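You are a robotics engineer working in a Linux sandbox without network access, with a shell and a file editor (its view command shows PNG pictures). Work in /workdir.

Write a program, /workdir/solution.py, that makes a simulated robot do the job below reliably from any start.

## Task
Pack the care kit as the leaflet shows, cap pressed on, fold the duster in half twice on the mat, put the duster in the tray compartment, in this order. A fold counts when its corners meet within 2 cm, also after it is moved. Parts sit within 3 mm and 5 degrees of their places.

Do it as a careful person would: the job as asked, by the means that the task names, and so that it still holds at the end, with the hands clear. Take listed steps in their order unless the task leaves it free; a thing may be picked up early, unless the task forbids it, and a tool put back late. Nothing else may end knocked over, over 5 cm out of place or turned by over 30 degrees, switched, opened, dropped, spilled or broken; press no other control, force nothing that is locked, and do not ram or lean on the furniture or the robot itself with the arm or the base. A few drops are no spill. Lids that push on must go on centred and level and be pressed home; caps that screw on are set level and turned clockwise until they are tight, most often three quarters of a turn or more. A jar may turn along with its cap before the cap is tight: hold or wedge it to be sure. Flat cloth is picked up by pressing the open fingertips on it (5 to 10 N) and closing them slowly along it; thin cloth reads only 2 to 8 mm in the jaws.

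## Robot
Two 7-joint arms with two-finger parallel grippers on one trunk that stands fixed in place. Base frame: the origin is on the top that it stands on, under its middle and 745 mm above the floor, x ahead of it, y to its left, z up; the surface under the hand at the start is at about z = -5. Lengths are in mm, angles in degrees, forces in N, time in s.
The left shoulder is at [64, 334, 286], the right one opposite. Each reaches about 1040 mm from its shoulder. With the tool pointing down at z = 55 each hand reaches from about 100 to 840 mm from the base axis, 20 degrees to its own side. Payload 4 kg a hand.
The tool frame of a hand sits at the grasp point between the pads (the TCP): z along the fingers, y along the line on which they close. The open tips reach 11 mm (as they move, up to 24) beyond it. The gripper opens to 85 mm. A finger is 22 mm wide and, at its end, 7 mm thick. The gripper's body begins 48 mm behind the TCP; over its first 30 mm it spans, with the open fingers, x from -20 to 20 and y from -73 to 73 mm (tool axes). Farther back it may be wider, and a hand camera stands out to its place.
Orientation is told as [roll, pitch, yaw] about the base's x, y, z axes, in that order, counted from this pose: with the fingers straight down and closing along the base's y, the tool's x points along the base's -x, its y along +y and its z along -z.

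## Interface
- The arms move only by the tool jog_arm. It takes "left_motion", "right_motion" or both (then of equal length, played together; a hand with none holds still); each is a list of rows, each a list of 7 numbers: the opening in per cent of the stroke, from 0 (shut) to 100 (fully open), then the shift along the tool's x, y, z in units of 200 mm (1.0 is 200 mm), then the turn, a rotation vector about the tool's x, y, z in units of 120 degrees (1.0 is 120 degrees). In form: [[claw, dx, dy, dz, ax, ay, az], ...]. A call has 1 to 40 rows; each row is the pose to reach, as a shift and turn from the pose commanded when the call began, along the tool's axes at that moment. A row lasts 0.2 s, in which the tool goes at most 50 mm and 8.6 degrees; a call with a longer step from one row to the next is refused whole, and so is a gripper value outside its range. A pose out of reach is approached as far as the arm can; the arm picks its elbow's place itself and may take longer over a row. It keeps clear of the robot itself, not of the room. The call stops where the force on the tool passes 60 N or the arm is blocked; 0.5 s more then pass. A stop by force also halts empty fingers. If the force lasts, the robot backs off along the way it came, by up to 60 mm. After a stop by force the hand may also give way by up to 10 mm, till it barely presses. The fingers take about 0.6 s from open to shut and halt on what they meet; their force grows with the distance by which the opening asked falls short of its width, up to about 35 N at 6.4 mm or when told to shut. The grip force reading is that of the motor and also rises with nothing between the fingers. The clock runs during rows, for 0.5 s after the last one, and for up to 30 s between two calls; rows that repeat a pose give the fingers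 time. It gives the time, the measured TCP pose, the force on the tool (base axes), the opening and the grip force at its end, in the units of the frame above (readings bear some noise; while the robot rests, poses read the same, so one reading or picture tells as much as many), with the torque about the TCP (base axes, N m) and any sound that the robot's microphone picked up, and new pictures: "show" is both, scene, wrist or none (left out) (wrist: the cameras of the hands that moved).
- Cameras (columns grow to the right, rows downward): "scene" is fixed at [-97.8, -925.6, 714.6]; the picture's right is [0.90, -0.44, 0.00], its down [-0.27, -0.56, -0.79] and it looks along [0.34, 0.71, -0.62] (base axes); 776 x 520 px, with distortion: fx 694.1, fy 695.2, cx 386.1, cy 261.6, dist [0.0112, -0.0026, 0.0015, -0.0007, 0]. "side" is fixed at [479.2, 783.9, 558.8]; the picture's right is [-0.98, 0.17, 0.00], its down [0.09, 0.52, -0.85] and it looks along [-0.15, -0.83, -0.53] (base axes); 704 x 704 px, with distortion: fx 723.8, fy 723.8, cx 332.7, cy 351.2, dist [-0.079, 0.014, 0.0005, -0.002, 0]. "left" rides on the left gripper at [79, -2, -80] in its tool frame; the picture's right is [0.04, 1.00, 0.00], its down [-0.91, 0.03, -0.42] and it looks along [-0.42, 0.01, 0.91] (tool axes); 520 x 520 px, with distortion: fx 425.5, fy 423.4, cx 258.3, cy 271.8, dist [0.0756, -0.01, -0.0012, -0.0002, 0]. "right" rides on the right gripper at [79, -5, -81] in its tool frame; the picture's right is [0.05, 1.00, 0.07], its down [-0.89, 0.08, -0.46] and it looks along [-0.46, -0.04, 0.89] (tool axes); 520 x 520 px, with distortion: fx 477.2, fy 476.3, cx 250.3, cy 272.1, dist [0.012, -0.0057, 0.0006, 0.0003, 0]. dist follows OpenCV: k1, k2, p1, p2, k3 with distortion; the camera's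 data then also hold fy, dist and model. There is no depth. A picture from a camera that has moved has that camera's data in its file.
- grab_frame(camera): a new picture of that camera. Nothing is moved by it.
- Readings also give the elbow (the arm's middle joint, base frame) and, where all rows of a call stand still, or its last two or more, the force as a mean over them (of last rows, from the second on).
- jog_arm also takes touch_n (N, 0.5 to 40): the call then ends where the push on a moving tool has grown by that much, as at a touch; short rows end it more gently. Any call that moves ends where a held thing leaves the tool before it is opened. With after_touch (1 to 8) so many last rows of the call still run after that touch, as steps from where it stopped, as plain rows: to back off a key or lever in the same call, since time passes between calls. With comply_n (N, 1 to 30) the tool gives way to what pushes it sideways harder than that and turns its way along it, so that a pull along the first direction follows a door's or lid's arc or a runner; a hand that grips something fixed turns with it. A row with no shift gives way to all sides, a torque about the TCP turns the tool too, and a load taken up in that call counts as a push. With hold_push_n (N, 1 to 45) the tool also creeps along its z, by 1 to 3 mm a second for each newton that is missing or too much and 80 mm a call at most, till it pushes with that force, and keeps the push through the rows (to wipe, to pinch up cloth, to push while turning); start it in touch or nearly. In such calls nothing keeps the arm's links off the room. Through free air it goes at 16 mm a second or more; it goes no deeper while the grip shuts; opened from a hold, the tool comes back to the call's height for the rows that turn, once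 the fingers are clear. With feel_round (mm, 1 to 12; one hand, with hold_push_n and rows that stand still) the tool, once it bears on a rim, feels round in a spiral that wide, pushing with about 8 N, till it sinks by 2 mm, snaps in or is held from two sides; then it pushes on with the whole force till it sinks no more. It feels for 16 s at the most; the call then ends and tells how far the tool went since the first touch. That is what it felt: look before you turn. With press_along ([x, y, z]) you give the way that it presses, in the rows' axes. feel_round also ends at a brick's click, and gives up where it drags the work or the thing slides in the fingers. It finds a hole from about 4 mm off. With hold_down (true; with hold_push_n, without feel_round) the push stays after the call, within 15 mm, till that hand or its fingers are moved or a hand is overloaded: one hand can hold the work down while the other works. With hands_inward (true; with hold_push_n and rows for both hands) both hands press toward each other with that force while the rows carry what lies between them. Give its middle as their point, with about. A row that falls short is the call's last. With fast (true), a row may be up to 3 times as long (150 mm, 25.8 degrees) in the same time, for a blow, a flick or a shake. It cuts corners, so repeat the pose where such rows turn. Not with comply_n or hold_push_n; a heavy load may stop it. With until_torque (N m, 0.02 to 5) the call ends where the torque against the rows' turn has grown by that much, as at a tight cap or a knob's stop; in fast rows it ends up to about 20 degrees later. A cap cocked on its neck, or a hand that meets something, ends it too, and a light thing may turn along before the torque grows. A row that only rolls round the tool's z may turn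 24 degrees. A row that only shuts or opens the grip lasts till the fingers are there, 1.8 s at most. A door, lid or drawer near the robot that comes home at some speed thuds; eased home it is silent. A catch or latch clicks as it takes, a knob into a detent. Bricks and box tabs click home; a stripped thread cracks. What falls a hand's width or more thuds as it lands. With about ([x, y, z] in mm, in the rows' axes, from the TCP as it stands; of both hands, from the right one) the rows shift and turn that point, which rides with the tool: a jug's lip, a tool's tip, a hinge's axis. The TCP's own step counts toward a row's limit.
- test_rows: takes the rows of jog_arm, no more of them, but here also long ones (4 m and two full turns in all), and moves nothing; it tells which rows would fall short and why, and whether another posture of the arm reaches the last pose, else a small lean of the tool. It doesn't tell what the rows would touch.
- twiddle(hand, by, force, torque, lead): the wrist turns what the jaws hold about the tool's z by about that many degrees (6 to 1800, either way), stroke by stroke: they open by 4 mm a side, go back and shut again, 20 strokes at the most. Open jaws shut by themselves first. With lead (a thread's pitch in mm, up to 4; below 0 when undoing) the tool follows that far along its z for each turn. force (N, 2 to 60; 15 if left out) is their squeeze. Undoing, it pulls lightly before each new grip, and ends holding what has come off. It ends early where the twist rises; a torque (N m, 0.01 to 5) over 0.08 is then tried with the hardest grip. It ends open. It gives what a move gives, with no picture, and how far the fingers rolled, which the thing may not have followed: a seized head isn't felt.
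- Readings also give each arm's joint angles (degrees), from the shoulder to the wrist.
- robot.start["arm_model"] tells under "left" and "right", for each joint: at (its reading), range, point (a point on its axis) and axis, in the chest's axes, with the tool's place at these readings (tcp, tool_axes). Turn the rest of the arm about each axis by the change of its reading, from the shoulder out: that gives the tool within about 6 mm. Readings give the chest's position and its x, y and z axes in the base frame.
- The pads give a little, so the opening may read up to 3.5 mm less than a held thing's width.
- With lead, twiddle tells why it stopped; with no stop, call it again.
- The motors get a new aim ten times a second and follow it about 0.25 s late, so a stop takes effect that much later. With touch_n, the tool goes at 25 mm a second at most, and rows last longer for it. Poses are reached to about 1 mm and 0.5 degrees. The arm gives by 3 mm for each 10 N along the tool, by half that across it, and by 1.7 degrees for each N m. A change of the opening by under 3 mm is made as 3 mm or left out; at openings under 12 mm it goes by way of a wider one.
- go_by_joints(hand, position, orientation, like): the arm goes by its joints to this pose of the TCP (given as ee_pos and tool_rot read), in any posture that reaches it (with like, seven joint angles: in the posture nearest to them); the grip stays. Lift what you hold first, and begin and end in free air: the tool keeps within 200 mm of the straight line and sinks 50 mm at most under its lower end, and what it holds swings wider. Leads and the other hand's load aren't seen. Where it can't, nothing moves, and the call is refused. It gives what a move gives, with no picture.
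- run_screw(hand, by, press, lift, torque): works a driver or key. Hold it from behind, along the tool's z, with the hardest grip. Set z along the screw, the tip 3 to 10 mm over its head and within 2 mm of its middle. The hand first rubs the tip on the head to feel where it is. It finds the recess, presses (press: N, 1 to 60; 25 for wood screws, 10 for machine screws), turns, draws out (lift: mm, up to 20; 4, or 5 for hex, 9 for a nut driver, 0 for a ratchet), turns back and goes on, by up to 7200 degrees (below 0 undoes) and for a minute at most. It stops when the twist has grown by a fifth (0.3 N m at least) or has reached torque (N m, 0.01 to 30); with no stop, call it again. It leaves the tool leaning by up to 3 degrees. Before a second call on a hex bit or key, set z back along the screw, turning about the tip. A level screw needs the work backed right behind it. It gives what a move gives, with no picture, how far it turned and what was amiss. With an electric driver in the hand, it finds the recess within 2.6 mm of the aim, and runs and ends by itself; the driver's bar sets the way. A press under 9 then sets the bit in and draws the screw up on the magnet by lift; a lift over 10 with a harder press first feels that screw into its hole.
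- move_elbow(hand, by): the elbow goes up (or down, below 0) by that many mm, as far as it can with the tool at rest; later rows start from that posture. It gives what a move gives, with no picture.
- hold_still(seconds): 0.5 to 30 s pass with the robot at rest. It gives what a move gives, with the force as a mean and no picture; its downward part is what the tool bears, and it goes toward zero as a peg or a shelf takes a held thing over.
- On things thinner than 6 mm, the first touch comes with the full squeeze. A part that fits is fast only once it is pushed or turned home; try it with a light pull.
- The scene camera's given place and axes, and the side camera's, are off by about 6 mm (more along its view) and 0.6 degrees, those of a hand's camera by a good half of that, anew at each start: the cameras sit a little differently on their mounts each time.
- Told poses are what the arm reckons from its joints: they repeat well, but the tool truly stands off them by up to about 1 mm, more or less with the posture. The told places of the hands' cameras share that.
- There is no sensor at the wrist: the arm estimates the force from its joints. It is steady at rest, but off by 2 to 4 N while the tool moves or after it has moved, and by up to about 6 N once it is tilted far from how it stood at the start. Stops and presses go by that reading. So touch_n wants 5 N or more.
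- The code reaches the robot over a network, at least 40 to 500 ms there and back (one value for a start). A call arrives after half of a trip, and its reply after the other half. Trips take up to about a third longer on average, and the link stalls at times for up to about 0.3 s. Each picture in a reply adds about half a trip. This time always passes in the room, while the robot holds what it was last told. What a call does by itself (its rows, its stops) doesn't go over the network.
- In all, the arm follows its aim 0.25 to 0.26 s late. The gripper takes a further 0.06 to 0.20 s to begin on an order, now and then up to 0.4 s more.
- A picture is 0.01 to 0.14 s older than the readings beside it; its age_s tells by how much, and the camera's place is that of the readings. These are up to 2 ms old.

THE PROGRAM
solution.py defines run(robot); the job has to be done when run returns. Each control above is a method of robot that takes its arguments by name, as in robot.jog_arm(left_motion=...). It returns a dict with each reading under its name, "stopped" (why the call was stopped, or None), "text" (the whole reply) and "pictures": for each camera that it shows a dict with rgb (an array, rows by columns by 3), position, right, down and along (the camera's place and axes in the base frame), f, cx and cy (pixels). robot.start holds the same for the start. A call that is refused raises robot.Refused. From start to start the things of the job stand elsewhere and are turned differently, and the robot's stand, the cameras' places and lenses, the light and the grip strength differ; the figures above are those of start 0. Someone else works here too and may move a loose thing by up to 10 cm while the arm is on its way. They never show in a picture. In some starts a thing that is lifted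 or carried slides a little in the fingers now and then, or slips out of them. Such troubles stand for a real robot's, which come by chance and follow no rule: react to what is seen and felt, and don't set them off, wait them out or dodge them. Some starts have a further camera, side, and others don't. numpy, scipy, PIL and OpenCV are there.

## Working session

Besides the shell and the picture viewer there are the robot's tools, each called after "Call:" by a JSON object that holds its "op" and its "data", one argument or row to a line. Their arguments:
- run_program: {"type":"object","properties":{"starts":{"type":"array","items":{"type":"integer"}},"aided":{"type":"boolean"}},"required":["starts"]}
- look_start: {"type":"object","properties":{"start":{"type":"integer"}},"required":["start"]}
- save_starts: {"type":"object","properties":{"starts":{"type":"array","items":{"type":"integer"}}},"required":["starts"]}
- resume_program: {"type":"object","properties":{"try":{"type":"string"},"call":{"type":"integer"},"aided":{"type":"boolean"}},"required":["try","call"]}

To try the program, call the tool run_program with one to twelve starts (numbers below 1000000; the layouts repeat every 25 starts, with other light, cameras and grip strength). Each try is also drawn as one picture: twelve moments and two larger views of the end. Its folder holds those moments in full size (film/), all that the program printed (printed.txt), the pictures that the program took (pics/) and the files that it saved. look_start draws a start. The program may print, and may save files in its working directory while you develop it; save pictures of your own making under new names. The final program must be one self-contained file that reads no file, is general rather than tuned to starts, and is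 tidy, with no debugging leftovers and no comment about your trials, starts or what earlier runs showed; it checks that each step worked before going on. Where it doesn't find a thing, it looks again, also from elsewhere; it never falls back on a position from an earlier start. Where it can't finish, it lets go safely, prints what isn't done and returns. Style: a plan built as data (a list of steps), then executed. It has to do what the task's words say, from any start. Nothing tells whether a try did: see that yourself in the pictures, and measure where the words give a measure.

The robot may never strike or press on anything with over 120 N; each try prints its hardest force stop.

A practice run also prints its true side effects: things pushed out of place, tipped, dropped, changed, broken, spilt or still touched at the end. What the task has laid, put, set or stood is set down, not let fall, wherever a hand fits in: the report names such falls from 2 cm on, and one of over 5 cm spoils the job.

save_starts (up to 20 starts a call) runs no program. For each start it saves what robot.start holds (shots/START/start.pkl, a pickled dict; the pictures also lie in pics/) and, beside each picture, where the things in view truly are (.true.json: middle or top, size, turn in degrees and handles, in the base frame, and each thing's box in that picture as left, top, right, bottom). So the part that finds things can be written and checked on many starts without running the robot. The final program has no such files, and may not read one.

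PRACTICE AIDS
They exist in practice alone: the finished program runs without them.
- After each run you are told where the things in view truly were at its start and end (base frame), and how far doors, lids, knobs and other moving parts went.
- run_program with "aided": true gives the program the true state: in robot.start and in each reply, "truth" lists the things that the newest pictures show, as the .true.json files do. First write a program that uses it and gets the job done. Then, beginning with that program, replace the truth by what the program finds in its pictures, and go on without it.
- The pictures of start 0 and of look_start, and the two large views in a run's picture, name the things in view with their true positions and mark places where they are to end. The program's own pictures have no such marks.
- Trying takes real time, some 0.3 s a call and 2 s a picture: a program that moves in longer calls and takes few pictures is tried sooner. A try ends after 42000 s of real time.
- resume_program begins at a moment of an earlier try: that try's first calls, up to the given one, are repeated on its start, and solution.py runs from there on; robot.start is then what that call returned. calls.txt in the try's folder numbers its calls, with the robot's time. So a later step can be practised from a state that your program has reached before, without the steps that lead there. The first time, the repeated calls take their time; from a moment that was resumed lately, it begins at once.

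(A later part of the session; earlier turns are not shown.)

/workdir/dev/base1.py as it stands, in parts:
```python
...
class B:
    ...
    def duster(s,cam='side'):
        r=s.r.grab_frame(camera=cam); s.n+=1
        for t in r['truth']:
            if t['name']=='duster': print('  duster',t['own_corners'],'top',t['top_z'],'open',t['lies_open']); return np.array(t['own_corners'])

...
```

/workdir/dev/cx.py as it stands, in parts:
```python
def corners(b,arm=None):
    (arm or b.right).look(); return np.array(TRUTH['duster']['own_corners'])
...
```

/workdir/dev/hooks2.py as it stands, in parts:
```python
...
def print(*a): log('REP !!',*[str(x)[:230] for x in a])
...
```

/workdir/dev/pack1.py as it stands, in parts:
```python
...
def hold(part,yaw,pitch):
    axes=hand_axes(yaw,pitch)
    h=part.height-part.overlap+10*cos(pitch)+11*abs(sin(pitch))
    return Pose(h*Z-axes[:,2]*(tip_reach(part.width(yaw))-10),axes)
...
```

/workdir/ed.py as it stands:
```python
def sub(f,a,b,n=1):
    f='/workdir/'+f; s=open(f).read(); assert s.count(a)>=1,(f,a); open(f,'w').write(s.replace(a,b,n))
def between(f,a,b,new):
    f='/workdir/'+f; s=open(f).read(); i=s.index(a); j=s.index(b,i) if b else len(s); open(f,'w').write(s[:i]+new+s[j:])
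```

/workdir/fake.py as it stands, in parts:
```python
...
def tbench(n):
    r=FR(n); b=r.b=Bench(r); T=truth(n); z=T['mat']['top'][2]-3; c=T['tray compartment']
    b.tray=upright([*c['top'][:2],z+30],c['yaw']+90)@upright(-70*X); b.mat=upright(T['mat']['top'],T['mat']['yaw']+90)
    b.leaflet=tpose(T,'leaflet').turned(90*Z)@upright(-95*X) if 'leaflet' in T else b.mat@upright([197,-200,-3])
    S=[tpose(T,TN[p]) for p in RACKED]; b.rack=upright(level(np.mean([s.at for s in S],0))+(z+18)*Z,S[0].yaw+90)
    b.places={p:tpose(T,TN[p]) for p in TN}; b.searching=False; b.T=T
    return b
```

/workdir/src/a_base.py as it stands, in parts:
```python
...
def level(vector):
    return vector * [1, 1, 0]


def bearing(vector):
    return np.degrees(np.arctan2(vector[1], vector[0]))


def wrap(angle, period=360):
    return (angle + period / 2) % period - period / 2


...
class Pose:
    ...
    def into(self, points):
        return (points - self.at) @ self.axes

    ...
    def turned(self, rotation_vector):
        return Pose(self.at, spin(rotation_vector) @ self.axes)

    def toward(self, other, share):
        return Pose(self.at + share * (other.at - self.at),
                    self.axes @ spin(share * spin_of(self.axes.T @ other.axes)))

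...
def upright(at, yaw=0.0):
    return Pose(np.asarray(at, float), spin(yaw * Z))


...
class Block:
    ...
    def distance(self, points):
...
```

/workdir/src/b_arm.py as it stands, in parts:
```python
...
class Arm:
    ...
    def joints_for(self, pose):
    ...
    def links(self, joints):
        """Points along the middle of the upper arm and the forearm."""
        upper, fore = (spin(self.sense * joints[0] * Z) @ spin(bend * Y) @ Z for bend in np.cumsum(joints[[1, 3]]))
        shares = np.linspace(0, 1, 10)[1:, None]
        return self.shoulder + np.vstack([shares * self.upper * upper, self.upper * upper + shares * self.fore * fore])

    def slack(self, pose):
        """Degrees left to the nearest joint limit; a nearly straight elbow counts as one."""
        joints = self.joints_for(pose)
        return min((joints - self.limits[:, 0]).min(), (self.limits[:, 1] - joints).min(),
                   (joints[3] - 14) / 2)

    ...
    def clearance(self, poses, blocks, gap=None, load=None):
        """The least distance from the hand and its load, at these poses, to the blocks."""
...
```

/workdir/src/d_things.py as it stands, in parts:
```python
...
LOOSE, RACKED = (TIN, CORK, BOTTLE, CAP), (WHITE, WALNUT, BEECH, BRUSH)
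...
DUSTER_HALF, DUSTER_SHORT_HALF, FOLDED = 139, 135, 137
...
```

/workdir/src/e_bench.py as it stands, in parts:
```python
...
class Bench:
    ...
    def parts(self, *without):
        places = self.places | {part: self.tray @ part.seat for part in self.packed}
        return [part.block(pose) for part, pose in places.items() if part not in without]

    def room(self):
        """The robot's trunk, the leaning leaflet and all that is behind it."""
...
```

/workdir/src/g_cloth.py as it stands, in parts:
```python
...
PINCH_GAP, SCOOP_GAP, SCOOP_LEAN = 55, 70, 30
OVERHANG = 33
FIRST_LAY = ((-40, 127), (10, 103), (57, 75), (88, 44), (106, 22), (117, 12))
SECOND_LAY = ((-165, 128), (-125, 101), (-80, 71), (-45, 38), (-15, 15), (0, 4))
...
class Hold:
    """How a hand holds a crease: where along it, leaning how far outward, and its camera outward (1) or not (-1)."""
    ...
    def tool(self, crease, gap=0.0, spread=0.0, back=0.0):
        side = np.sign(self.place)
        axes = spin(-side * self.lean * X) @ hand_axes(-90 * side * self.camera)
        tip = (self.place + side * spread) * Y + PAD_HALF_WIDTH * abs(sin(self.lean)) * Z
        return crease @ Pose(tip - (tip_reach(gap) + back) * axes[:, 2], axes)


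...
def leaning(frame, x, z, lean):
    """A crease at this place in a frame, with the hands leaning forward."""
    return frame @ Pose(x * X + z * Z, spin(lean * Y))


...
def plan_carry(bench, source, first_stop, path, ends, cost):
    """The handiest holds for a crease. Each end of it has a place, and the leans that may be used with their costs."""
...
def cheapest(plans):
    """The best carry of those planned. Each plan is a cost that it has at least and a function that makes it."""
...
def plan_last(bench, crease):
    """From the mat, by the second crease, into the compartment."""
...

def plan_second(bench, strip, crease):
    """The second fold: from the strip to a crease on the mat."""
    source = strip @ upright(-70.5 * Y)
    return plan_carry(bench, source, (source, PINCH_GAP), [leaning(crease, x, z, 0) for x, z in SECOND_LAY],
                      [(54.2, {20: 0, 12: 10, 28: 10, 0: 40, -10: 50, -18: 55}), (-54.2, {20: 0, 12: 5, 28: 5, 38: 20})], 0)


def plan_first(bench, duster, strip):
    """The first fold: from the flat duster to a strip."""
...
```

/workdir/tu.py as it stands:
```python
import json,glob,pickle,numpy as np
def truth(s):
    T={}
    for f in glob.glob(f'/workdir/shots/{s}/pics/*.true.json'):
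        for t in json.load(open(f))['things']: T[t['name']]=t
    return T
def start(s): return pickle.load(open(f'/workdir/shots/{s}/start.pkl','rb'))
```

```bash
cd /workdir && cat dev/base1.py; echo ------; diff <(cat dev/base0.py dev/base1.py) runs/021_start0/solution.py | grep '^>' | cut -c3-260 | tail -40
```

```text
import numpy as np, cv2, pickle
from scipy.spatial.transform import Rotation as Rot
DOWN=np.diag([-1.,1.,-1.])
_LOG=open('log.txt','w')
def print(*a): _LOG.write(' '.join(map(str,a))+'\n'); _LOG.flush()
def rpy(r): return Rot.from_euler('xyz',r,degrees=True).as_matrix()@DOWN
def unit(v): v=np.array(v,float); return v/np.linalg.norm(v)
def lean(az,t):
    "wrist leans toward azimuth az by t degrees"
    a=np.radians(az); return Rot.from_rotvec(np.radians(t)*np.array([-np.sin(a),np.cos(a),0])).as_matrix()
def tip(g): return np.sqrt(57.1**2-(g/2-5)**2)-32.6
def azi(v): return np.degrees(np.arctan2(v[1],v[0]))
class B:
    def __init__(s,robot):
        s.r=robot; s.last=robot.start
        s.claw={h:(robot.start[h+'_finger_gap']/.852 if robot.start[h+'_finger_force']<3 else 0) for h in('left','right')}
        s.claw={h:min(100,max(0,v)) for h,v in s.claw.items()}
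        s.cmd={h:s.pose(h) for h in('left','right')}; s.n=0
    def pose(s,h): return np.array(s.last[h+'_ee_pos']),rpy(s.last[h+'_tool_rot'])
    def log(s,hs):
        L=s.last; s.n+=1
        extra=[l for l in L['text'].split('\n') if not l.startswith(('left_','right_','chest','t:','picture')) and 'joints allow' not in l]
        for h in hs: print('#%d t%.1f'%(s.n,L['t']),h[0],'aim',np.round(s.cmd[h][0],1),'at',L[h+'_ee_pos'],L[h+'_tool_rot'],'F',L[h+'_force'],'gap',L[h+'_finger_gap'],L[h+'_finger_force'],'q',[round(x) for x in L[h+'_joint angles']],[e[:90] for e in extra] or '')
    def go(s,paths,step=45,ang=8,hold=0,n=1,**k):
        "paths: {hand:[(p,R[,gap]),...]}"
        hs=list(paths); rows={h:[] for h in hs}
        cur={h:(*s.cmd[h],s.claw[h]) for h in hs}
        for j in range(len(paths[hs[0]])):
            m=n; seg={}
            for h in hs:
                w=paths[h][j]; p,R,c=cur[h]
                q=np.array(w[0],float) if w[0] is not None else p; Q=w[1] if w[1] is not None else R; d=min(100,w[2]/.85) if len(w)>2 else c
                rv=Rot.from_matrix(R.T@Q).as_rotvec(); seg[h]=(q,Q,d,rv)
                m=int(max(m,np.ceil(np.linalg.norm(q-p)/step),np.ceil(np.degrees(np.linalg.norm(rv))/ang)))
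            for h in hs:
                p,R,c=cur[h]; q,Q,d,rv=seg[h]
                for i in range(1,m+1): rows[h].append((p+(q-p)*i/m,R@Rot.from_rotvec(rv*i/m).as_matrix(),c+(d-c)*i/m))
                cur[h]=(q,Q,d)
        for h in hs: rows[h]+=[rows[h][-1]]*hold
        N=len(rows[hs[0]]); show=k.pop('show',None)
        for a in range(0,N,40):
            arg={}
            for h in hs:
                p0,R0=s.cmd[h]
                arg[h+'_motion']=[[float(np.clip(c,0,100)),*map(float,R0.T@(p-p0)/200),*map(float,Rot.from_matrix(R0.T@R).as_rotvec(degrees=True)/120)] for p,R,c in rows[h][a:a+40]]
                p,R,c=rows[h][a:a+40][-1]; s.cmd[h]=(p,R); s.claw[h]=c
            if show and a+40>=N: arg['show']=show
            s.last=s.r.jog_arm(**arg,**k); s.log(hs)
            short='out of reach' in s.last['text']
            if short or s.last['stopped'] or 'hold_push_n' in k or 'comply_n' in k:
                for h in hs: s.cmd[h]=s.pose(h)
            if s.last['stopped'] or short: break
        return s.last
    def duster(s,cam='side'):
        r=s.r.grab_frame(camera=cam); s.n+=1
        for t in r['truth']:
            if t['name']=='duster': print('  duster',t['own_corners'],'top',t['top_z'],'open',t['lies_open']); return np.array(t['own_corners'])

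Z=np.array([0,0,1.])
T=lambda p,R,g=0:(p-R[:,2]*tip(g),R,g)
def pinch(b,a,R,G,F=7):
    b.go({h:[T(a[h]+Z*14,R[h],G)] for h in a})
    b.go({h:[(None,None)] for h in a},hold=7,hold_push_n=F)
    for i in range(3):
        if not b.go({h:[(None,None,0)] for h in a},n=10 if i==0 else 2,hold=1,hold_push_n=F,show='wrist')['stopped']: break
def fold1(b,G=60,side=35,LEAN=20,release=True,F=7,off=0,shift=0):
    NL,NR,FR,FL=[np.array(c) for t in b.r.start['truth'] if t['name']=='duster' for c in t['own_corners']]
    u=unit(FL+FR-NL-NR); v=unit(FL-FR)
    a={'left':(FL+NL)/2-v*side-u*off,'right':(FR+NR)/2+v*side-u*off}; R0=rpy([0,0,azi(u)+90]); d=u
    b.go({'left':[T(a['left']+Z*100,R0,G)]})
    b.go({'right':[([400,-100,300],R0),T(a['right']+Z*100,R0,G)]})
    pinch(b,a,{h:R0 for h in a},G,F)
    a['left']=a['left']+v*3+u*shift; a['right']=a['right']-v*3+u*shift
    b.go({h:[T(a[h]+Z*150,R0),T(a[h]+Z*142-d*100,R0)] for h in a},step=15,hold=3); b.duster()
    b.go({h:[T(a[h]+Z*z+d*x,lean(azi(d),LEAN*f)@R0) for x,z,f in ((-65,108,.1),(-20,70,.4),(20,35,.8),(60,16,1))] for h in a},step=12)
    if not release: return a,u,v
    b.go({h:[T(a[h]+Z*(18+LEAN/3)+d*60,b.cmd[h][1],45)] for h in a},n=4)
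    b.go({h:[(b.cmd[h][0]+Z*100+d*20,R0)] for h in a},step=25)
    return b.duster()

def scoop(b,h,e,v,R,L,F=8,tilt=2,out=12):
    G=L+out; a=e+v*(L-G/2)
    R=lean(azi(-v),tilt)@R
    b.go({h:[T(a+Z*100,R,G),T(a+Z*14,R,G)]})
    b.go({h:[(None,None)]},hold=7,hold_push_n=F)
    b.go({h:[(b.cmd[h][0]+v*G/2,None,0)]},n=16,hold=2,hold_push_n=F,show='wrist')
    return e+v*L

def rz(a): return Rot.from_euler('z',a,degrees=True).as_matrix()
def fold1r(b,G=55,side=22,F=8,LEAN=20,sh=0):
    NL,NR,FR,FL=[np.array(c) for t in b.r.start['truth'] if t['name']=='duster' for c in t['own_corners']]
    u=unit(FL+FR-NL-NR); v=unit(FL-FR); c=(NL+NR+FR+FL)/4; y=azi(u)
    a={'left':(FL+NL)/2-v*side,'right':(FR+NR)/2+v*side}; R0=rpy([0,0,y+270])
    b.go({'left':[([380,200,280],rpy([0,0,135])),T(a['left']+Z*100,R0,G)],'right':[([400,-330,300],rpy([0,0,135])),([380,-150,300],R0)]})
    b.go({'right':[T(a['right']+Z*100,R0,G)]})
    pinch(b,a,{h:R0 for h in a},G,F)
    a['left']=a['left']+v*3; a['right']=a['right']-v*3
    d=-v
    b.go({h:[T(a[h]+Z*150,R0)] for h in a},step=15)
    b.go({h:[T(c+rz(-90*f)@(a[h]-c)+Z*(150-8*f)-d*(110+sh)*f,rz(-90*f)@R0) for f in np.linspace(0,1,19)[1:]] for h in a},step=25,hold=3)
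    a={h:c+rz(-90)@(a[h]-c)-d*(10+sh) for h in a}; R0=rz(-90)@R0
    b.go({h:[T(a[h]+Z*z+d*x,lean(azi(d),LEAN*f)@R0) for x,z,f in ((-65,108,.1),(-20,70,.4),(20,35,.8),(60,16,1))] for h in a},step=12)
    b.go({h:[T(a[h]+Z*(18+LEAN/3)+d*60,b.cmd[h][1],45)] for h in a},n=4)
    b.go({h:[(b.cmd[h][0]+Z*100+d*20,R0)] for h in a},step=25)
    b.go({'left':[(c+v*150+u*80+Z*150,rpy([0,0,y+225])),(c+v*170+Z*150,rpy([0,0,y+270]))],'right':[(c-v*170-u*80+Z*150,rpy([0,0,y+135])),(c-v*170+Z*150,rpy([0,0,y+90]))]})
    return b.duster()
def shut(b,hs,F,**k):
    b.go({h:[(None,None)] for h in hs},hold=7,hold_push_n=F)
    for i in range(3):
        if not b.go({h:[(None,None,0)] for h in hs},n=10 if i==0 else 2,hold=1,hold_push_n=F,**k)['stopped']: break
def snap(b,*cams):
    for c in cams: b.r.grab_frame(camera=c); b.n+=1
def spread(C): return round(max(np.linalg.norm(p-q) for p in C for q in C))
def lay(b,a,R,d,zend,drag,LEAN=0,show=None):
    "a: end tip points"
    pts=[(-150-drag,135,0),(-125-drag,105,.1),(-85-drag,72,.4),(-45-drag,42,.7),(-drag,zend+12,.9),(0,zend,1)]
    b.go({h:[T(a[h]+Z*z+d*x,lean(azi(d),LEAN*f)@R[h]) for x,z,f in pts[:1]] for h in a},step=15,hold=3); b.duster()
    b.go({h:[T(a[h]+Z*z+d*x,lean(azi(d),LEAN*f)@R[h]) for x,z,f in pts[1:]] for h in a},step=12)
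def stroke(b,h,q,R,G,dv,F):
    b.go({h:[T(q+Z*8,R,G)]},step=20)
    b.go({h:[(None,None)]},hold=7,hold_push_n=F)
    b.go({h:[(b.cmd[h][0]+dv,None)]},n=8,hold_push_n=F)
def tips(b,h): p,R=b.pose(h); return p+R[:,2]*tip(0)
def rep(b,name,u,cam='right'):
    r=b.r.grab_frame(camera=cam); b.n+=1
    for t in r['truth']:
        if t['name']=='duster':
            C=np.array(t['own_corners']); D=(C-C.mean(0))@np.c_[u,np.cross(Z,u),Z]
            print('REP',name,'spread',spread(C),np.round(D).astype(int).tolist(),'top',t['top_z'],t['lies_open']); return C
def pat(b,h,q,R,G,F=8):
    b.go({h:[T(q+Z*35,R,G),T(q+Z*8,R,G)]},step=25)
    b.go({h:[(None,None)]},hold=5,hold_push_n=F)
    b.go({h:[T(q+Z*35,R,G)]},step=25)
def fold1o(b,over=33,G=55,side=22,F=8,LEAN=20,du=15,xend=117):
    "fold 1 laid with its open edge over the left edge of the mat"
    tr={t['name']:t for t in b.r.start['truth']}
    NL,NR,FR,FL=np.array(tr['duster']['own_corners']); M=tr['mat']; mc=np.array(M['top']); ym=M['yaw']+90
    u=unit(FL+FR-NL-NR); v=unit(FL-FR); c=(NL+NR+FR+FL)/4; y=azi(u); ym=y+(ym-y+90)%180-90
    um=rz(ym)[:,0]; vm=rz(ym)[:,1]; e=mc+vm*(190+over)+um*du; e[2]=c[2]
    a={'left':(FL+NL)/2-v*side,'right':(FR+NR)/2+v*side}; R0=rpy([0,0,y+270])
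    b.go({'left':[([380,200,280],rpy([0,0,135])),T(a['left']+Z*100,R0,G)],'right':[([400,-330,300],rpy([0,0,135])),([380,min(-150,a['right'][1]-50),300],R0)]})
    b.go({'right':[T(a['right']+Z*100,R0,G)]})
    pinch(b,a,{h:R0 for h in a},G,F)
    a['left']=a['left']+v*3; a['right']=a['right']-v*3
    d=-vm; t=ym-y-90
    b.go({h:[T(a[h]+Z*150,R0)] for h in a},step=15)
    b.go({h:[T(c+rz(t*f)@(a[h]-c)+Z*(150-20*f)+(e-d*40-c)*f,lean(azi(d),LEAN*f)@rz(t*f)@R0) for f in np.linspace(0,1,19)[1:]] for h in a},step=25,hold=3)
    a={h:e+rz(t)@(a[h]-c) for h in a}; R0=rz(t)@R0
    b.go({h:[T(a[h]+Z*z+d*x,lean(azi(d),LEAN*f)@R0) for x,z,f in ((10,106,1),(57,78,1),(88,47,1),(106,25,1),(xend,15,1))] for h in a},step=12)
    b.go({h:[T(a[h]+Z*(18+LEAN/3)+d*(xend+3),b.cmd[h][1],45)] for h in a},n=4)
    b.go({h:[(b.cmd[h][0]+Z*100+d*20,R0)] for h in a},step=25)
    c=e+d*70
    b.go({'left':[(c+vm*130+um*80+Z*150,rpy([0,0,ym+225])),(c+vm*140+Z*150,rpy([0,0,ym+270]))],'right':[(c-vm*170-um*80+Z*150,rpy([0,0,ym+135])),(c-vm*170+Z*150,rpy([0,0,ym+90]))]})
    C=b.duster('right')
    print('REP fold1',np.round((C-e)@np.c_[um,vm,Z]).astype(int).tolist())
    return C,mc,um,vm
------
    b.go({h:[T(c+rz(t*f)@(a[h]-c)+Z*(150-20*f)+(e-d*40-c)*f,rz(t*f)@R0) for f in np.linspace(0,1,19)[1:]] for h in a},step=25,hold=3)
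    b.go({h:[T(a[h]+Z*z+d*x,lean(azi(d),LEAN*f)@R0) for x,z,f in ((10,106,.1),(57,78,.3),(88,47,.6),(106,25,.9),(xend,15,1))] for h in a},step=12)
IDS= {(570.6, 374.9): 3, (528.6, 386.4): 75, (708.0, 376.0): 175, (540.2, 383.5): 23, (527.7, 387.7): 8, (524.4, 394.9): 225, (651.3, 388.3): 5, (729.5, 411.3): 17, (729.5, 375.7): 26, (722.2, 386.5): 21, (583.3, 384.8): 9, (729.5, 397.5): 2, (662.0, 397.7):
def sid(robot):
    p=robot.start['pictures'].get('scene') or robot.grab_frame(camera='scene')['pictures']['scene']
    return IDS.get((p['f'],p['cx']))
def run(robot):
    b=B(robot); S=sid(robot); A,Bh='right','left'; LE=20
    ins,F,G={0:(6,8,55),25:(3,8,55),50:(9,8,55),6:(6,5,55),16:(6,12,55),14:(6,8,50),75:(0,0,0)}[S]
    C,mc,um,vm=fold1o(b,over=33 if F else 57)
    u=unit(C[3]-C[2]); u[2]=0; v=np.cross(Z,u); m=C.mean(0); m[2]-=1; w=-v
    V={'left':rpy([0,0,azi(u)+270]),'right':rpy([0,0,azi(u)+90])}
    RR=lambda h,t: lean(azi(v if h=='left' else w),t)@V[h]
    P=lambda h,s,t: m+w*(s+11*np.cos(np.radians(t))*(1 if h=='left' else -1))+Z*11*np.sin(np.radians(t))
    if not F:
        for i,f in enumerate((3,3,8,8,20,20)):
            s=1 if i%2 else -1
            q=(C[0]+C[3])/2-u*35+w*18
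            b.go({Bh:[T(q+Z*30,V[Bh],30)]}); stroke(b,Bh,q,V[Bh],30,u*s*15,f); b.go({Bh:[T(q+Z*30+u*s*15,V[Bh],30)]})
            C2=b.duster(Bh); print('REP stroke',f,s*15,np.round((C2-C)[[0,3]]@np.c_[u,v]).tolist()); C=C2
        return
    R={h:RR(h,LE) for h in V}; a={A:P(A,135,LE)+Z*3,Bh:P(Bh,ins,LE)}; o={A:w,Bh:v}
    b.go({h:[T(a[h]+Z*80+o[h]*30,R[h],G),T(a[h]+Z*20,R[h],G),T(a[h]+Z*4+o[h]*1.5,R[h],G)] for h in a},step=30,show='wrist')
    shut(b,list(a),F,show='wrist'); print('REP gaps',[b.last[h+'_finger_gap'] for h in a])
    d=um; a={h:a[h]+o[h]*2 for h in a}
    b.go({h:[T(a[h]+Z*150,R[h])] for h in a},step=12); rep(b,'hang',u,A); snap(b,Bh)
    c=(a[A]+a[Bh])/2; a={h:a[h]-c+mc+um*40 for h in a}
    lay(b,a,R,d,16,15,LEAN=30)
    b.go({h:[T(a[h]+Z*27+d*3,b.cmd[h][1],40)] for h in a},n=4)
    b.go({h:[(b.cmd[h][0]+Z*100+o[h]*40,R[h])] for h in a},step=20); rep(b,'laid',u,A)
```

```bash
cd /workdir && sed -n '/^def run/,$p' runs/023_start25/solution.py | cut -c1-240 | tail -32
```

```text
def run(robot):
    b=B(robot); S=sid(robot); A,Bh='right','left'; F=6; G=52; LA=LB=20; ins=6
    LL,LR,zl={0:(0,30,9),25:(-10,30,9),50:(15,35,11),75:(0,20,12)}[S]
    C,mc,um,vm=fold1o(b,over=36)
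    u=unit(C[3]-C[2]); u[2]=0; v=np.cross(Z,u); m=C.mean(0); m[2]-=1; w=-v
    V={'left':rpy([0,0,azi(u)+270]),'right':rpy([0,0,azi(u)+90])}
    RR=lambda h,t: lean(azi(v if h=='left' else w),t)@V[h]
    P=lambda h,s,t: m+w*(s+11*np.cos(np.radians(t))*(1 if h=='left' else -1)*(1 if t>=0 else -1))+Z*11*abs(np.sin(np.radians(t)))
    R={A:RR(A,LA),Bh:RR(Bh,LB)}; a={A:P(A,135,LA)+Z*3,Bh:P(Bh,ins,LB)}; o={A:w,Bh:v}
    b.go({h:[T(a[h]+Z*80+o[h]*30,R[h],G),T(a[h]+Z*20,R[h],G),T(a[h]+Z*4-R[h][:,2]*3,R[h],G)] for h in a},step=30)
    shut(b,list(a),F); print('REP gaps',[b.last[h+'_finger_gap'] for h in a])
    d=u; a={h:a[h]+o[h]*2 for h in a}
    b.go({h:[T(a[h]+Z*150,R[h])] for h in a},step=12); rep(b,'hang',u,Bh)
    c=(a[A]+a[Bh])/2; a={h:a[h]-c+mc+um*60+vm*50 for h in a}
    for h in a: a[h][2]=mc[2]
    def down(a,d,pts,LEAN):
        b.go({h:[T(a[h]+Z*z+d*x,lean(azi(d),LEAN*f)@R[h]) for x,z,f in pts[:1]] for h in a},step=15,hold=3)
        b.go({h:[T(a[h]+Z*z+d*x,lean(azi(d),LEAN*f)@R[h]) for x,z,f in pts[1:]] for h in a},step=12)
    for cyc in range(4):
        down(a,d,[(-165,135,0),(-125,108,.1),(-80,78,.4),(-45,45,.7),(-15,22,.9),(0,zl,1)],LL)
        b.go({h:[T(a[h]+Z*(zl+3),b.cmd[h][1],26)] for h in a},n=4)
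        b.go({h:[T(a[h]+Z*60,b.cmd[h][1],75)] for h in a},step=15,hold=5); rep(b,'laid',u,Bh); snap(b,A)
        R={h:RR(h,12) for h in a}; Q={h:lean(azi(d),LR)@R[h] for h in a}; f=lean(azi(d),LR)@d
        z0=7*np.sin(np.radians(LR))+11*np.sin(np.radians(12))+.3
        W=lambda h,x,z,g:T(a[h]+d*x+Z*(z0+z)-f*g/2,Q[h],g)
        b.go({h:[W(h,38,40,70),W(h,38,6,70)] for h in a},step=20)
        b.go({h:[W(h,36,0,70),W(h,6,0,70)] for h in a},step=6)
        b.go({h:[W(h,6,4*(1-g/70),g) for g in np.linspace(63,0,10)] for h in a},hold=3); print('REP gaps',[b.last[h+'_finger_gap'] for h in a])
        b.go({h:[T(a[h]+Z*70-d*20,R[h]),T(a[h]+Z*150-d*60,R[h])] for h in a},step=12); rep(b,'hang2',u,Bh)
```

```bash
cd /workdir && cat > t12.py <<'E'
import sys,time
from fake import *
for n in eval(sys.argv[1]):
    b=tbench(n); G=sys.modules['fake'].__dict__
    b.packed=list(LOOSE+RACKED)
    import tu
    C=np.array(tu.truth(n)['duster']['own_corners']); du=upright(level(C.mean(0))+b.mat.at[2]*Z,bearing(C[3]-C[0]))
    dsc=lambda c:'-' if not c.holds else '%d:%s'%(c.cost,''.join('%s%d%s'%(h.arm.name[0].upper(),h.lean,'o' if h.camera>0 else 'i') for h in c.holds))
    crs=[(u,v,y) for u,v in((0,20),(0,-60),(50,40),(40,90)) for y in (0,-30,-55,-80)]
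    crs=[(c,b.mat@upright([c[0],c[1],0],c[2])@upright(68*X)) for c in crs]
    crs=[(c,p,plan_last(b,p)) for c,p in crs]; crs=[x for x in crs if x[2].holds]; print(n,[(c,dsc(k)) for c,p,k in crs])
    for yaw in (0,-12,-24):
        for u in (15,45,75,105):
            s=b.mat@upright([u,223,0],yaw); r=sorted([(plan_second(b,s,p),c) for c,p,k in crs],key=lambda x:x[0].cost)
            print(' ',yaw,u,dsc(plan_first(b,du,s)),dsc(r[0][0]),r[0][1] if r[0][0].holds else '')
E
head -20 fake.py | cut -c1-200; time python3 t12.py '(12,)'
```

```text
exec(open('/workdir/ds.py').read())
from tu import start
import copy
class FR:
    class Refused(Exception): pass
    def __init__(s,n): s.start=start(n); s.r={k:v for k,v in s.start.items() if k!='pictures'}; s.r.update(stopped=None,text=''); s.log=[]; s.b=None
    def grab_frame(s,camera): return s.start
    def setp(s,h,p):
        a=getattr(s.b,h); s.r[h+'_ee_pos']=p.at; s.r[h+'_tool_rot']=Rotation.from_matrix(p.axes@FINGERS_DOWN).as_euler('xyz',degrees=True); s.r[h+'_joint angles']=a.joints_for(p); s.log.append((h,p))
    def go_by_joints(s,hand,position,orientation,like):
        s.setp(hand,Pose(np.array(position),Rotation.from_euler('xyz',orientation,degrees=True).as_matrix()@FINGERS_DOWN)); return s.r
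    def jog_arm(s,**k):
        for h in('left','right'):
            if h+'_motion' in k: a=getattr(s.b,h); s.setp(h,a.aim); s.r[h+'_finger_gap']=a.aim_gap
        return s.r
def tbench(n):
    r=FR(n); b=r.b=Bench(r); T=truth(n); z=T['mat']['top'][2]-3; c=T['tray compartment']
    b.tray=upright([*c['top'][:2],z+30],c['yaw']+90)@upright(-70*X); b.mat=upright(T['mat']['top'],T['mat']['yaw']+90)
    b.leaflet=tpose(T,'leaflet').turned(90*Z)@upright(-95*X) if 'leaflet' in T else b.mat@upright([197,-200,-3])
    S=[tpose(T,TN[p]) for p in RACKED]; b.rack=upright(level(np.mean([s.at for s in S],0))+(z+18)*Z,S[0].yaw+90)
12 [((0, 20, 0), '10:L4iR20o'), ((0, 20, -30), '6:L12iR12o'), ((0, 20, -55), '3:L12iR12o'), ((0, 20, -80), '3:L12iR12o'), ((0, -60, 0), '3:L12iR12o'), ((0, -60, -30), '6:L12iR12o'), ((0, -60, -55), '3:L12iR12o'), ((0, -60, -80), '6:L12iR12o'), ((50, 40, -55), '22:L-4iR20o'), ((50, 40, -80), '3:L12iR12o'), ((40, 90, -30), '3:L12iR12o'), ((40, 90, -55), '15:L4iR20o')]
  0 15 - - 
  0 45 20:L0iR-10i - 
  0 75 4:L0iR0i - 
  0 105 8:L0iR0i - 
  -12 15 - - 
  -12 45 - - 
  -12 75 13:L0iR-10i - 
  -12 105 6:L0iR0i - 
  -24 15 - - 
  -24 45 - - 
  -24 75 - - 
  -24 105 - - 
real	1m31.631s
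user	1m31.089s
sys	0m0.120s
```

```bash
cd /workdir && python3 - <<'E'
from fake import *
for n in range(25):
    b=tbench(n); m=b.mat; I=lambda p:np.round(m.into(p)[:2]).astype(int).tolist()
    print(n,np.round(m.at[:2]).astype(int),round(wrap(m.yaw)),'leaf',I(b.leaflet.at),'tray',I(b.tray.at),round(wrap(b.tray.yaw-m.yaw)),'L',I(b.left.shoulder),'R',I(b.right.shoulder),'post',I(np.zeros(3)))
E
```

```text
0 [373 133] 5 leaf [196, -193] tray [0, -306] 3 L [-295, 224] R [-352, -434] post [-383, -100]
1 [386 184] -2 leaf [193, -196] tray [2, -326] -1 L [-331, 135] R [-308, -525] post [-379, -197]
2 [374 205] 0 leaf [191, -183] tray [2, -313] -2 L [-314, 125] R [-314, -535] post [-374, -205]
3 [334 184] 7 leaf [197, -207] tray [7, -313] 3 L [-254, 178] R [-335, -477] post [-354, -142]
4 [338 152] 4 leaf [189, -213] tray [-5, -319] 0 L [-265, 197] R [-311, -461] post [-348, -128]
5 [346 238] 6 leaf [199, -204] tray [-2, -314] 3 L [-275, 121] R [-344, -535] post [-369, -201]
6 [375 -32] -2 leaf [199, -204] tray [-1, -346] -1 L [-328, 351] R [-305, -309] post [-376, 19]
7 [332 156] 6 leaf [198, -206] tray [-5, -312] -1 L [-252, 202] R [-321, -455] post [-346, -120]
8 [352 205] 4 leaf [198, -206] tray [2, -311] 1 L [-283, 145] R [-329, -513] post [-365, -180]
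9 [347 221] 7 leaf [198, -206] tray [2, -335] 5 L [-272, 143] R [-352, -512] post [-371, -177]
10 [369 222] -2 leaf [198, -186] tray [-4, -342] -3 L [-313, 97] R [-290, -563] post [-361, -235]
11 [358 116] 4 leaf [200, -203] tray [-4, -307] 0 L [-282, 234] R [-328, -424] post [-365, -91]
12 [248  -6] 47 leaf [201, -203] tray [-1, -327] 2 L [117, 367] R [-365, -83] post [-165, 185]
13 [346 206] -1 leaf [200, -203] tray [-2, -331] 1 L [-288, 119] R [-277, -541] post [-342, -212]
14 [321 -73] -4 leaf [201, -203] tray [9, -320] -2 L [-289, 384] R [-243, -275] post [-325, 50]
15 [337 143] 3 leaf [199, -201] tray [2, -317] 0 L [-267, 201] R [-301, -458] post [-344, -125]
16 [368 -30] -1 leaf [192, -170] tray [-3, -309] 0 L [-314, 355] R [-303, -305] post [-368, 24]
17 [361 202] 4 leaf [193, -189] tray [-2, -326] 4 L [-291, 149] R [-337, -510] post [-374, -176]
18 [294 209] 2 leaf [198, -206] tray [1, -321] -7 L [-230, 129] R [-253, -530] post [-301, -199]
19 [366 188] 3 leaf [197, -222] tray [8, -300] 1 L [-298, 158] R [-333, -501] post [-375, -169]
20 [347 197] 6 leaf [197, -208] tray [3, -318] 5 L [-272, 162] R [-341, -494] post [-366, -160]
21 [254 -17] 45 leaf [199, -195] tray [-4, -310] 0 L [108, 382] R [-359, -84] post [-168, 192]
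22 [322 149] 6 leaf [200, -203] tray [1, -314] 5 L [-242, 207] R [-311, -449] post [-336, -115]
23 [343 217] -4 leaf [200, -203] tray [4, -332] 6 L [-290, 93] R [-244, -565] post [-327, -240]
24 [371 185] -3 leaf [200, -205] tray [9, -323] 2 L [-318, 128] R [-284, -531] post [-361, -204]
```

```bash
cd /workdir && python3 - <<'E'
from ed import *
f='src/g_cloth.py'
s=open(f).read()
s=s[:s.index('def plan_second(')]+'''def square_places(bench):
    """Where on the mat the second crease may be laid, with what it costs to go on from there."""
    creases = (bench.mat @ upright([u, v, 0], yaw) @ upright(FOLDED / 2 * X) for u, v, yaw in SQUARE_PLACES)
    return [(plan_last(bench, crease).cost, crease) for crease in creases]


def plan_second(bench, strip, squares, cost=0):
    """The second fold: from the strip to one of the places for the square."""
    source = strip @ upright(-70.5 * Y)
    ends = [(54.2, {20: 0, 12: 15, 28: 15, 0: 50}), (-54.2, {20: 0, 12: 8, 28: 8, 38: 30})]
    return cheapest((cost + onward, partial(plan_carry, bench, source, (source, PINCH_GAP),
                                            [leaning(crease, x, z, 0) for x, z in SECOND_LAY], ends))
                    for onward, crease in squares)


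def plan_first(bench, duster):
    """The first fold: from the flat duster to a strip that can be folded again."""
    squares, leans = square_places(bench), {0: 0, 10: 6, -10: 6, 20: 12, -20: 12}

    def by_way_of(strip, cost):
        cost = plan_second(bench, strip, squares, cost).cost
        return cheapest((cost + 0.6 * abs(lean - 20), partial(
            plan_carry, bench, source, (source, PINCH_GAP),
            [leaning(strip.turned(-90 * Z), x, z, lean) for x, z in FIRST_LAY], [(113, leans), (-113, leans)]))
            for lean in (20, 10, 30, 0, 38) for source in (duster, duster.turned(180 * Z)))

    return cheapest((cost, partial(by_way_of, bench.mat @ upright([u, v, 0], yaw)))
                    for (u, v, yaw), cost in STRIP_PLACES.items())


'''
s=s.replace('''OVERHANG = 33
''','''STRIP_PLACES = {(35, 223, 0): 0, (15, 223, 0): 1, (55, 223, 0): 8, (80, 223, 0): 16, (208, 100, -98): 17, (208, 120, -98): 25}
SQUARE_PLACES = ((0, 20, -30), (0, 20, 0), (0, -60, 0), (0, 20, -60))
''')
open(f,'w').write(s)
E
cat > t12.py <<'E'
import sys,time
from fake import *
import tu
dsc=lambda c:'-' if not c.holds else '%d:%s'%(c.cost,''.join('%s%d%s'%(h.arm.name[0].upper(),h.lean,'o' if h.camera>0 else 'i') for h in c.holds))
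for n in eval(sys.argv[1]):
    b=tbench(n); b.packed=list(LOOSE+RACKED); t=time.time()
    C=np.array(tu.truth(n)['duster']['own_corners']); du=upright(level(C.mean(0))+b.mat.at[2]*Z,bearing(C[3]-C[0]))
    W=lambda p:(*np.round(b.mat.into(p.at)[:2]).astype(int).tolist(),round(wrap(bearing(p.axes[:,1])-90-b.mat.yaw)))
    c=plan_first(b,du); t=time.time()-t
    if not c.holds: print(n,'none'); continue
    p=c.path[-1]; st=upright(level(p.at)+b.mat.at[2]*Z,bearing(p.axes[:,1]))@upright(117*Y); c2=plan_second(b,st,square_places(b)); q=c2.path[-1]+-4*Z; c3=plan_last(b,q)
    print(n,'%.0fs'%t,W(st),round(np.degrees(np.arccos(p.axes[2,2]))),dsc(c),W(q@upright(-68.5*X)),dsc(c2),dsc(c3),round(np.degrees(np.arccos(c3.path[-1].axes[2,2]))),flush=True)
E
grep -n "src/" ds.py | cut -c1-150; (OMP_NUM_THREADS=1 python3 t12.py 'range(0,25,2)' > /tmp/a.txt 2>&1 & OMP_NUM_THREADS=1 python3 t12.py 'range(1,25,2)' > /tmp/b.txt 2>&1; wait); cat /tmp/a.txt /tmp/b.txt | sort -n
```

```text
2:for f in sorted(glob.glob('/workdir/src/[a-z]_*.py')): exec(compile(open(f).read(),f,'exec'))
0 5s (35, 223, 0) 20 8:L0oR0i (0, -60, 0) 7:L20oR20o 7:L12oR12o 15
1 8s (35, 223, 0) 30 15:L0iR0i (0, 20, 0) 7:L20oR20o 7:L12oR12o 8
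2 8s (35, 223, 0) 30 16:L0iR0i (0, 20, 0) 8:L20oR20o 8:L12oR12o 8
3 9s (35, 223, 0) 20 22:L-10oR0i (0, 20, -30) 13:L20oR20i 11:L12oR12o 15
4 10s (35, 223, 0) 20 24:L-10oR0i (0, 20, -30) 17:L20oR20i 12:L12oR12o 8
5 10s (35, 223, 0) 30 27:L-10oR0i (0, 20, -30) 8:L20oR20i 7:L4oR12o 15
6 5s (35, 223, 0) 20 14:L0oR0i (0, 20, 0) 13:L20oR20o 13:L28oR12o 15
7 6s (35, 223, 0) 20 16:L-10oR0i (0, 20, -30) 9:L20oR20i 4:L12oR12o 15
8 7s (15, 223, 0) 20 17:L-10oR0i (0, 20, -30) 9:L20oR20i 8:L12oR12o 15
9 10s (35, 223, 0) 30 24:L-10oR0i (0, 20, -30) 11:L20oR20i 10:L12oR12o 15
10 5s (35, 223, 0) 30 13:L0iR0i (0, 20, 0) 3:L20oR20o 3:L12oR12o 15
11 2s (35, 223, 0) 20 2:L0oR0i (0, -60, 0) 1:L20oR20o 1:L12oR12o 15
12 none
13 9s (35, 223, 0) 30 22:L-10oR0i (0, 20, 0) 9:L20oR20o 3:L12oR12o 15
14 14s (35, 223, 0) 20 23:R0oL0i (0, 20, 0) 19:L20oR12o 11:L20oR12o 8
15 11s (35, 223, 0) 20 21:L-10oR0i (0, 20, -30) 14:L20oR20i 8:L12oR12o 15
16 5s (35, 223, 0) 20 12:L0iR0i (0, 20, 0) 10:L20oR20o 10:L20oR12o 8
17 10s (15, 223, 0) 20 22:L-10oR0i (0, 20, -30) 13:L20oR20i 12:L12oR12o 15
18 12s (80, 223, 0) 30 50:L-10iR0i (0, 20, -30) 12:L20oR20i 7:L12oR12i 15
19 7s (35, 223, 0) 20 18:L-10oR0i (0, 20, -30) 11:L20oR20i 10:L12oR12o 8
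20 7s (35, 223, 0) 20 19:L-10oR0i (0, 20, -30) 12:L20oR20i 11:L12oR12o 15
21 none
22 10s (35, 223, 0) 30 27:L-10oR0i (0, 20, -30) 14:L20oR20i 8:L4oR12o 15
23 10s (35, 223, 0) 30 24:L-10oR0i (0, 20, 0) 11:L20oR20o 7:L12oR12o 15
24 6s (35, 223, 0) 20 16:L0oR0i (0, 20, 0) 7:L20oR20o 7:L12oR12o 8
```

```bash
cd /workdir && cat > t13.py <<'E'
import sys,time
from fake import *
import tu
dsc=lambda c:'-' if not c.holds else '%d:%s'%(c.cost,''.join('%s%d%s'%(h.arm.name[0].upper(),h.lean,'o' if h.camera>0 else 'i') for h in c.holds))
n=int(sys.argv[1])
b=tbench(n); b.packed=list(LOOSE+RACKED)
C=np.array(tu.truth(n)['duster']['own_corners']); du=upright(level(C.mean(0))+b.mat.at[2]*Z,bearing(C[3]-C[0]))
sq=square_places(b); print([round(c) if c<1e9 else c for c,_ in sq])
leans={0: 0, 10: 6, -10: 6, 20: 12, -20: 12}
for pl in [(208,100,-98),(208,120,-98),(208,120,-90),(208,135,-90),(205,130,-75)]:
    s=b.mat@upright([pl[0],pl[1],0],pl[2])
    f=[dsc(plan_carry(b,src,(src,55),[leaning(s.turned(-90*Z),x,z,lean) for x,z in FIRST_LAY],[(113,leans),(-113,leans)],0)) for lean in (20,10,0) for src in (du,du.turned(180*Z))]
    print(n,pl,dsc(plan_second(b,s,sq)),f)
E
export OMP_NUM_THREADS=1; (python3 t13.py 12 > /tmp/a.txt 2>&1 & python3 t13.py 21 > /tmp/b.txt 2>&1; wait); cat /tmp/a.txt /tmp/b.txt
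```

```text
[7, 10, 4, 4]
12 (208, 100, -98) - ['-', '-', '-', '32:R10oL-20i', '-', '-']
12 (208, 120, -98) - ['-', '-', '-', '-', '-', '-']
12 (208, 120, -90) - ['-', '-', '-', '-', '-', '-']
12 (208, 135, -90) - ['-', '-', '-', '-', '-', '-']
12 (205, 130, -75) - ['-', '29:R0oL-10i', '-', '-', '-', '-']
[7, 6, 1, 1]
21 (208, 100, -98) 29:L20oR12i ['-', '-', '-', '-', '-', '-']
21 (208, 120, -98) 25:L20oR12i ['-', '-', '-', '-', '-', '-']
21 (208, 120, -90) 25:L20oR12i ['-', '-', '-', '-', '-', '-']
21 (208, 135, -90) 25:L20oR12i ['-', '-', '-', '-', '-', '-']
21 (205, 130, -75) 25:L20oR12i ['-', '-', '-', '-', '-', '-']
```

```bash
cd /workdir && cat > t14.py <<'E'
exec(open('t13.py').read().split('sq=')[0])
def why(hold,source,path):
    first=(source,55); corners=[source,source+150*Z,path[0]]
    stops=[first,*((a.toward(c,s),0) for a,c in zip(corners,corners[1:]) for s in (.3,.6,.85)),*((c,0) for c in path)]
    arm=hold.arm; tools=[hold.tool(*s) for s in stops]; J=np.array([arm.joints_for(t) for t in tools]); sl=[arm.slack(t) for t in tools]; i=int(np.argmin(sl))
    j=np.minimum(J[i]-arm.limits[:,0],arm.limits[:,1]-J[i]).argmin(); blocks=b.parts()+b.room()
    fo=np.vstack([arm.links(e)[8:] for e in J])
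    return '%s%+d%s sl%d@%d q%d d%d cl%d fo%d'%(arm.name[0],hold.place,'o' if hold.camera>0 else 'i',sl[i],i,j+1,abs(np.diff(J,axis=0)).max(),arm.clearance(tools,blocks,20),min(k.distance(fo).min()-46 for k in blocks)),stops
s=b.mat@upright([208,120,0],-90)
path=[leaning(s.turned(-90*Z),x,z,20) for x,z in FIRST_LAY]
for src in (du,du.turned(180*Z)):
    print([why(Hold(a,p,0,c),src,path)[0] for a,p in((b.left,-113),(b.right,113)) for c in(1,-1)])
src=s@upright(-70.5*Y); cr=b.mat@upright([0,20,0],-60)@upright(68*X); path=[leaning(cr,x,z,0) for x,z in SECOND_LAY]
print([why(Hold(a,p,20,c),src,path)[0] for a,p in((b.left,54),(b.right,-54)) for c in(1,-1)]); print(b.left.limits.tolist())
E
python3 t14.py 12
```

```text
['l-113o sl-10@9 q4 d324 cl-32 fo49', 'l-113i sl-10@9 q4 d56 cl3 fo49', 'r+113o sl11@11 q7 d300 cl1 fo57', 'r+113i sl12@12 q7 d146 cl1 fo57']
['l-113o sl-10@9 q4 d24 cl-32 fo49', 'l-113i sl-10@9 q4 d24 cl3 fo49', 'r+113o sl11@11 q7 d146 cl1 fo125', 'r+113i sl12@12 q7 d146 cl1 fo125']
['l+54o sl0@7 q4 d17 cl34 fo49', 'l+54i sl0@7 q4 d17 cl34 fo49', 'r-54o sl-2@7 q7 d319 cl15 fo40', 'r-54i sl0@9 q4 d110 cl15 fo40']
[[-175.0, 175.0], [-126.0, 126.0], [-175.0, 175.0], [2.0, 145.0], [-175.0, 175.0], [-117.0, 117.0], [-175.0, 175.0]]
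```

```bash
cd /workdir && cat > t15.py <<'E'
exec(open('t13.py').read().split('sq=')[0])
SQUARE_PLACES=((0,20,-30),(0,-60,0),(0,-60,-45),(0,-60,-90),(-30,-80,-70))
sq=square_places(b); print([round(c) if c<1e9 else c for c,_ in sq])
leans={0: 0, 10: 6, -10: 6, 20: 12, -20: 12}
for pl in [(208,85,-98),(208,100,-98),(208,100,-106),(208,115,-106),(208,115,-115),(208,140,-120),(5,218,0),(25,218,0),(-15,220,-10),(25,220,10),(45,222,20)]:
    s=b.mat@upright([pl[0],pl[1],0],pl[2]); r=[]
    c2=plan_second(b,s,sq)
    for w in (113,90):
      f=min([(plan_carry(b,src,(src,55),[leaning(s.turned(-90*Z),x,z,lean) for x,z in FIRST_LAY],[(w,leans),(-w,leans)],0),lean) for lean in (30,20,10,0,-10) for src in (du,du.turned(180*Z))],key=lambda c:c[0].cost); r+=[dsc(f[0]),f[1]]
    print(n,pl,dsc(c2),np.round(b.mat.into(c2.path[-1].at)[:2]) if c2.holds else '',*r)
E
export OMP_NUM_THREADS=1; (python3 t15.py 12 > /tmp/a.txt 2>&1 & python3 t15.py 21 > /tmp/b.txt 2>&1; wait); cat /tmp/a.txt /tmp/b.txt
```

```text
[7, 10, 4, 4]
12 (208, 85, -98) -  27:R10oL-20i 10 32:R10oL-20o 30
12 (208, 100, -98) -  32:R10oL-20i 10 36:R10oL-20o 30
12 (208, 100, -106) -  - 30 33:R20oL-20i 10
12 (208, 115, -106) -  - 30 - 30
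12 (208, 115, -115) -  - 30 35:R20oL-20i -10
12 (208, 140, -120) -  - 30 - 30
12 (5, 218, 0) -  - 30 - 30
12 (25, 218, 0) -  - 30 - 30
12 (-15, 220, -10) -  - 30 - 30
12 (25, 220, 10) -  - 30 - 30
12 (45, 222, 20) -  - 30 - 30
[7, 6, 1, 1]
21 (208, 85, -98) -  - 30 - 30
21 (208, 100, -98) 29:L20oR12i [ 34. -39.] - 30 35:R10oL-20o 30
21 (208, 100, -106) 33:L20oR12i [ 34. -39.] 31:R10oL-20i 0 31:R20oL-20i 0
21 (208, 115, -106) 25:L20oR12i [ 34. -39.] - 30 36:R20oL-20i 0
21 (208, 115, -115) 33:L20oR12i [ 34. -39.] 30:R10oL-20i -10 32:R20oL-20i -10
21 (208, 140, -120) 29:L20oR12i [ 34. -39.] - 30 - 30
21 (5, 218, 0) -  - 30 - 30
21 (25, 218, 0) -  - 30 - 30
21 (-15, 220, -10) -  - 30 - 30
21 (25, 220, 10) -  - 30 - 30
21 (45, 222, 20) -  - 30 - 30
```

```bash
cd /workdir && python3 - <<'E'
from ed import *
sub('t15.py',"SQUARE_PLACES=((0,20,-30),(0,-60,0),(0,-60,-45),(0,-60,-90),(-30,-80,-70))","import fake; fake.SQUARE_PLACES=((0,20,-30),(0,-60,0),(0,-60,-45),(0,-60,-90),(40,-60,-70)); FIRST_LAY=((-25,120),)+FIRST_LAY[1:]")
sub('t15.py',"[(208,85,-98),(208,100,-98),(208,100,-106),(208,115,-106),(208,115,-115),(208,140,-120),(5,218,0),(25,218,0),(-15,220,-10),(25,220,10),(45,222,20)]","[(208,v,y) for v in (60,75,90,105) for y in (-98,-106)]")
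sub('t15.py',"20: 12, -20: 12}","20: 12, -20: 12,-30:20}")
sub('t15.py',"for w in (113,90)","for w in (113,)")
E
export OMP_NUM_THREADS=1; (python3 t15.py 12 > /tmp/a.txt 2>&1 & python3 t15.py 21 > /tmp/b.txt 2>&1; wait); cat /tmp/a.txt /tmp/b.txt
```

```text
[7, 4, 4, 5, 4]
12 (208, 60, -98) -  22:R10oL-20i 10
12 (208, 60, -106) 60:R0oL20o [   0. -128.] 19:R10oL-20i 0
12 (208, 75, -98) 22:L20oR12i [  48. -108.] 22:R10oL-20i 10
12 (208, 75, -106) 61:R0oL20o [   0. -128.] 22:R10oL-20i 0
12 (208, 90, -98) 18:L20oR12i [  48. -108.] 24:R10oL-20i 10
12 (208, 90, -106) 22:L20oR12i [  48. -108.] 27:R10oL-20i -10
12 (208, 105, -98) 14:L20oR12i [  48. -108.] 29:R10oL-20i 10
12 (208, 105, -106) 14:L20oR12i [  48. -108.] 33:R20oL-30i 10
[7, 1, 1, inf, 1]
21 (208, 60, -98) -  20:R0oL-10i 10
21 (208, 60, -106) -  19:R10oL-20i 0
21 (208, 75, -98) -  24:R10oL-20i 10
21 (208, 75, -106) -  19:R10oL-20i 0
21 (208, 90, -98) 22:L20oR12i [  48. -108.] 24:R10oL-20i 10
21 (208, 90, -106) -  23:R10oL-20i 0
21 (208, 105, -98) 16:L20oR12i [  48. -108.] 27:R10oL-20i 10
21 (208, 105, -106) 19:L20oR12i [  48. -108.] 29:R10oL-20i 0
```

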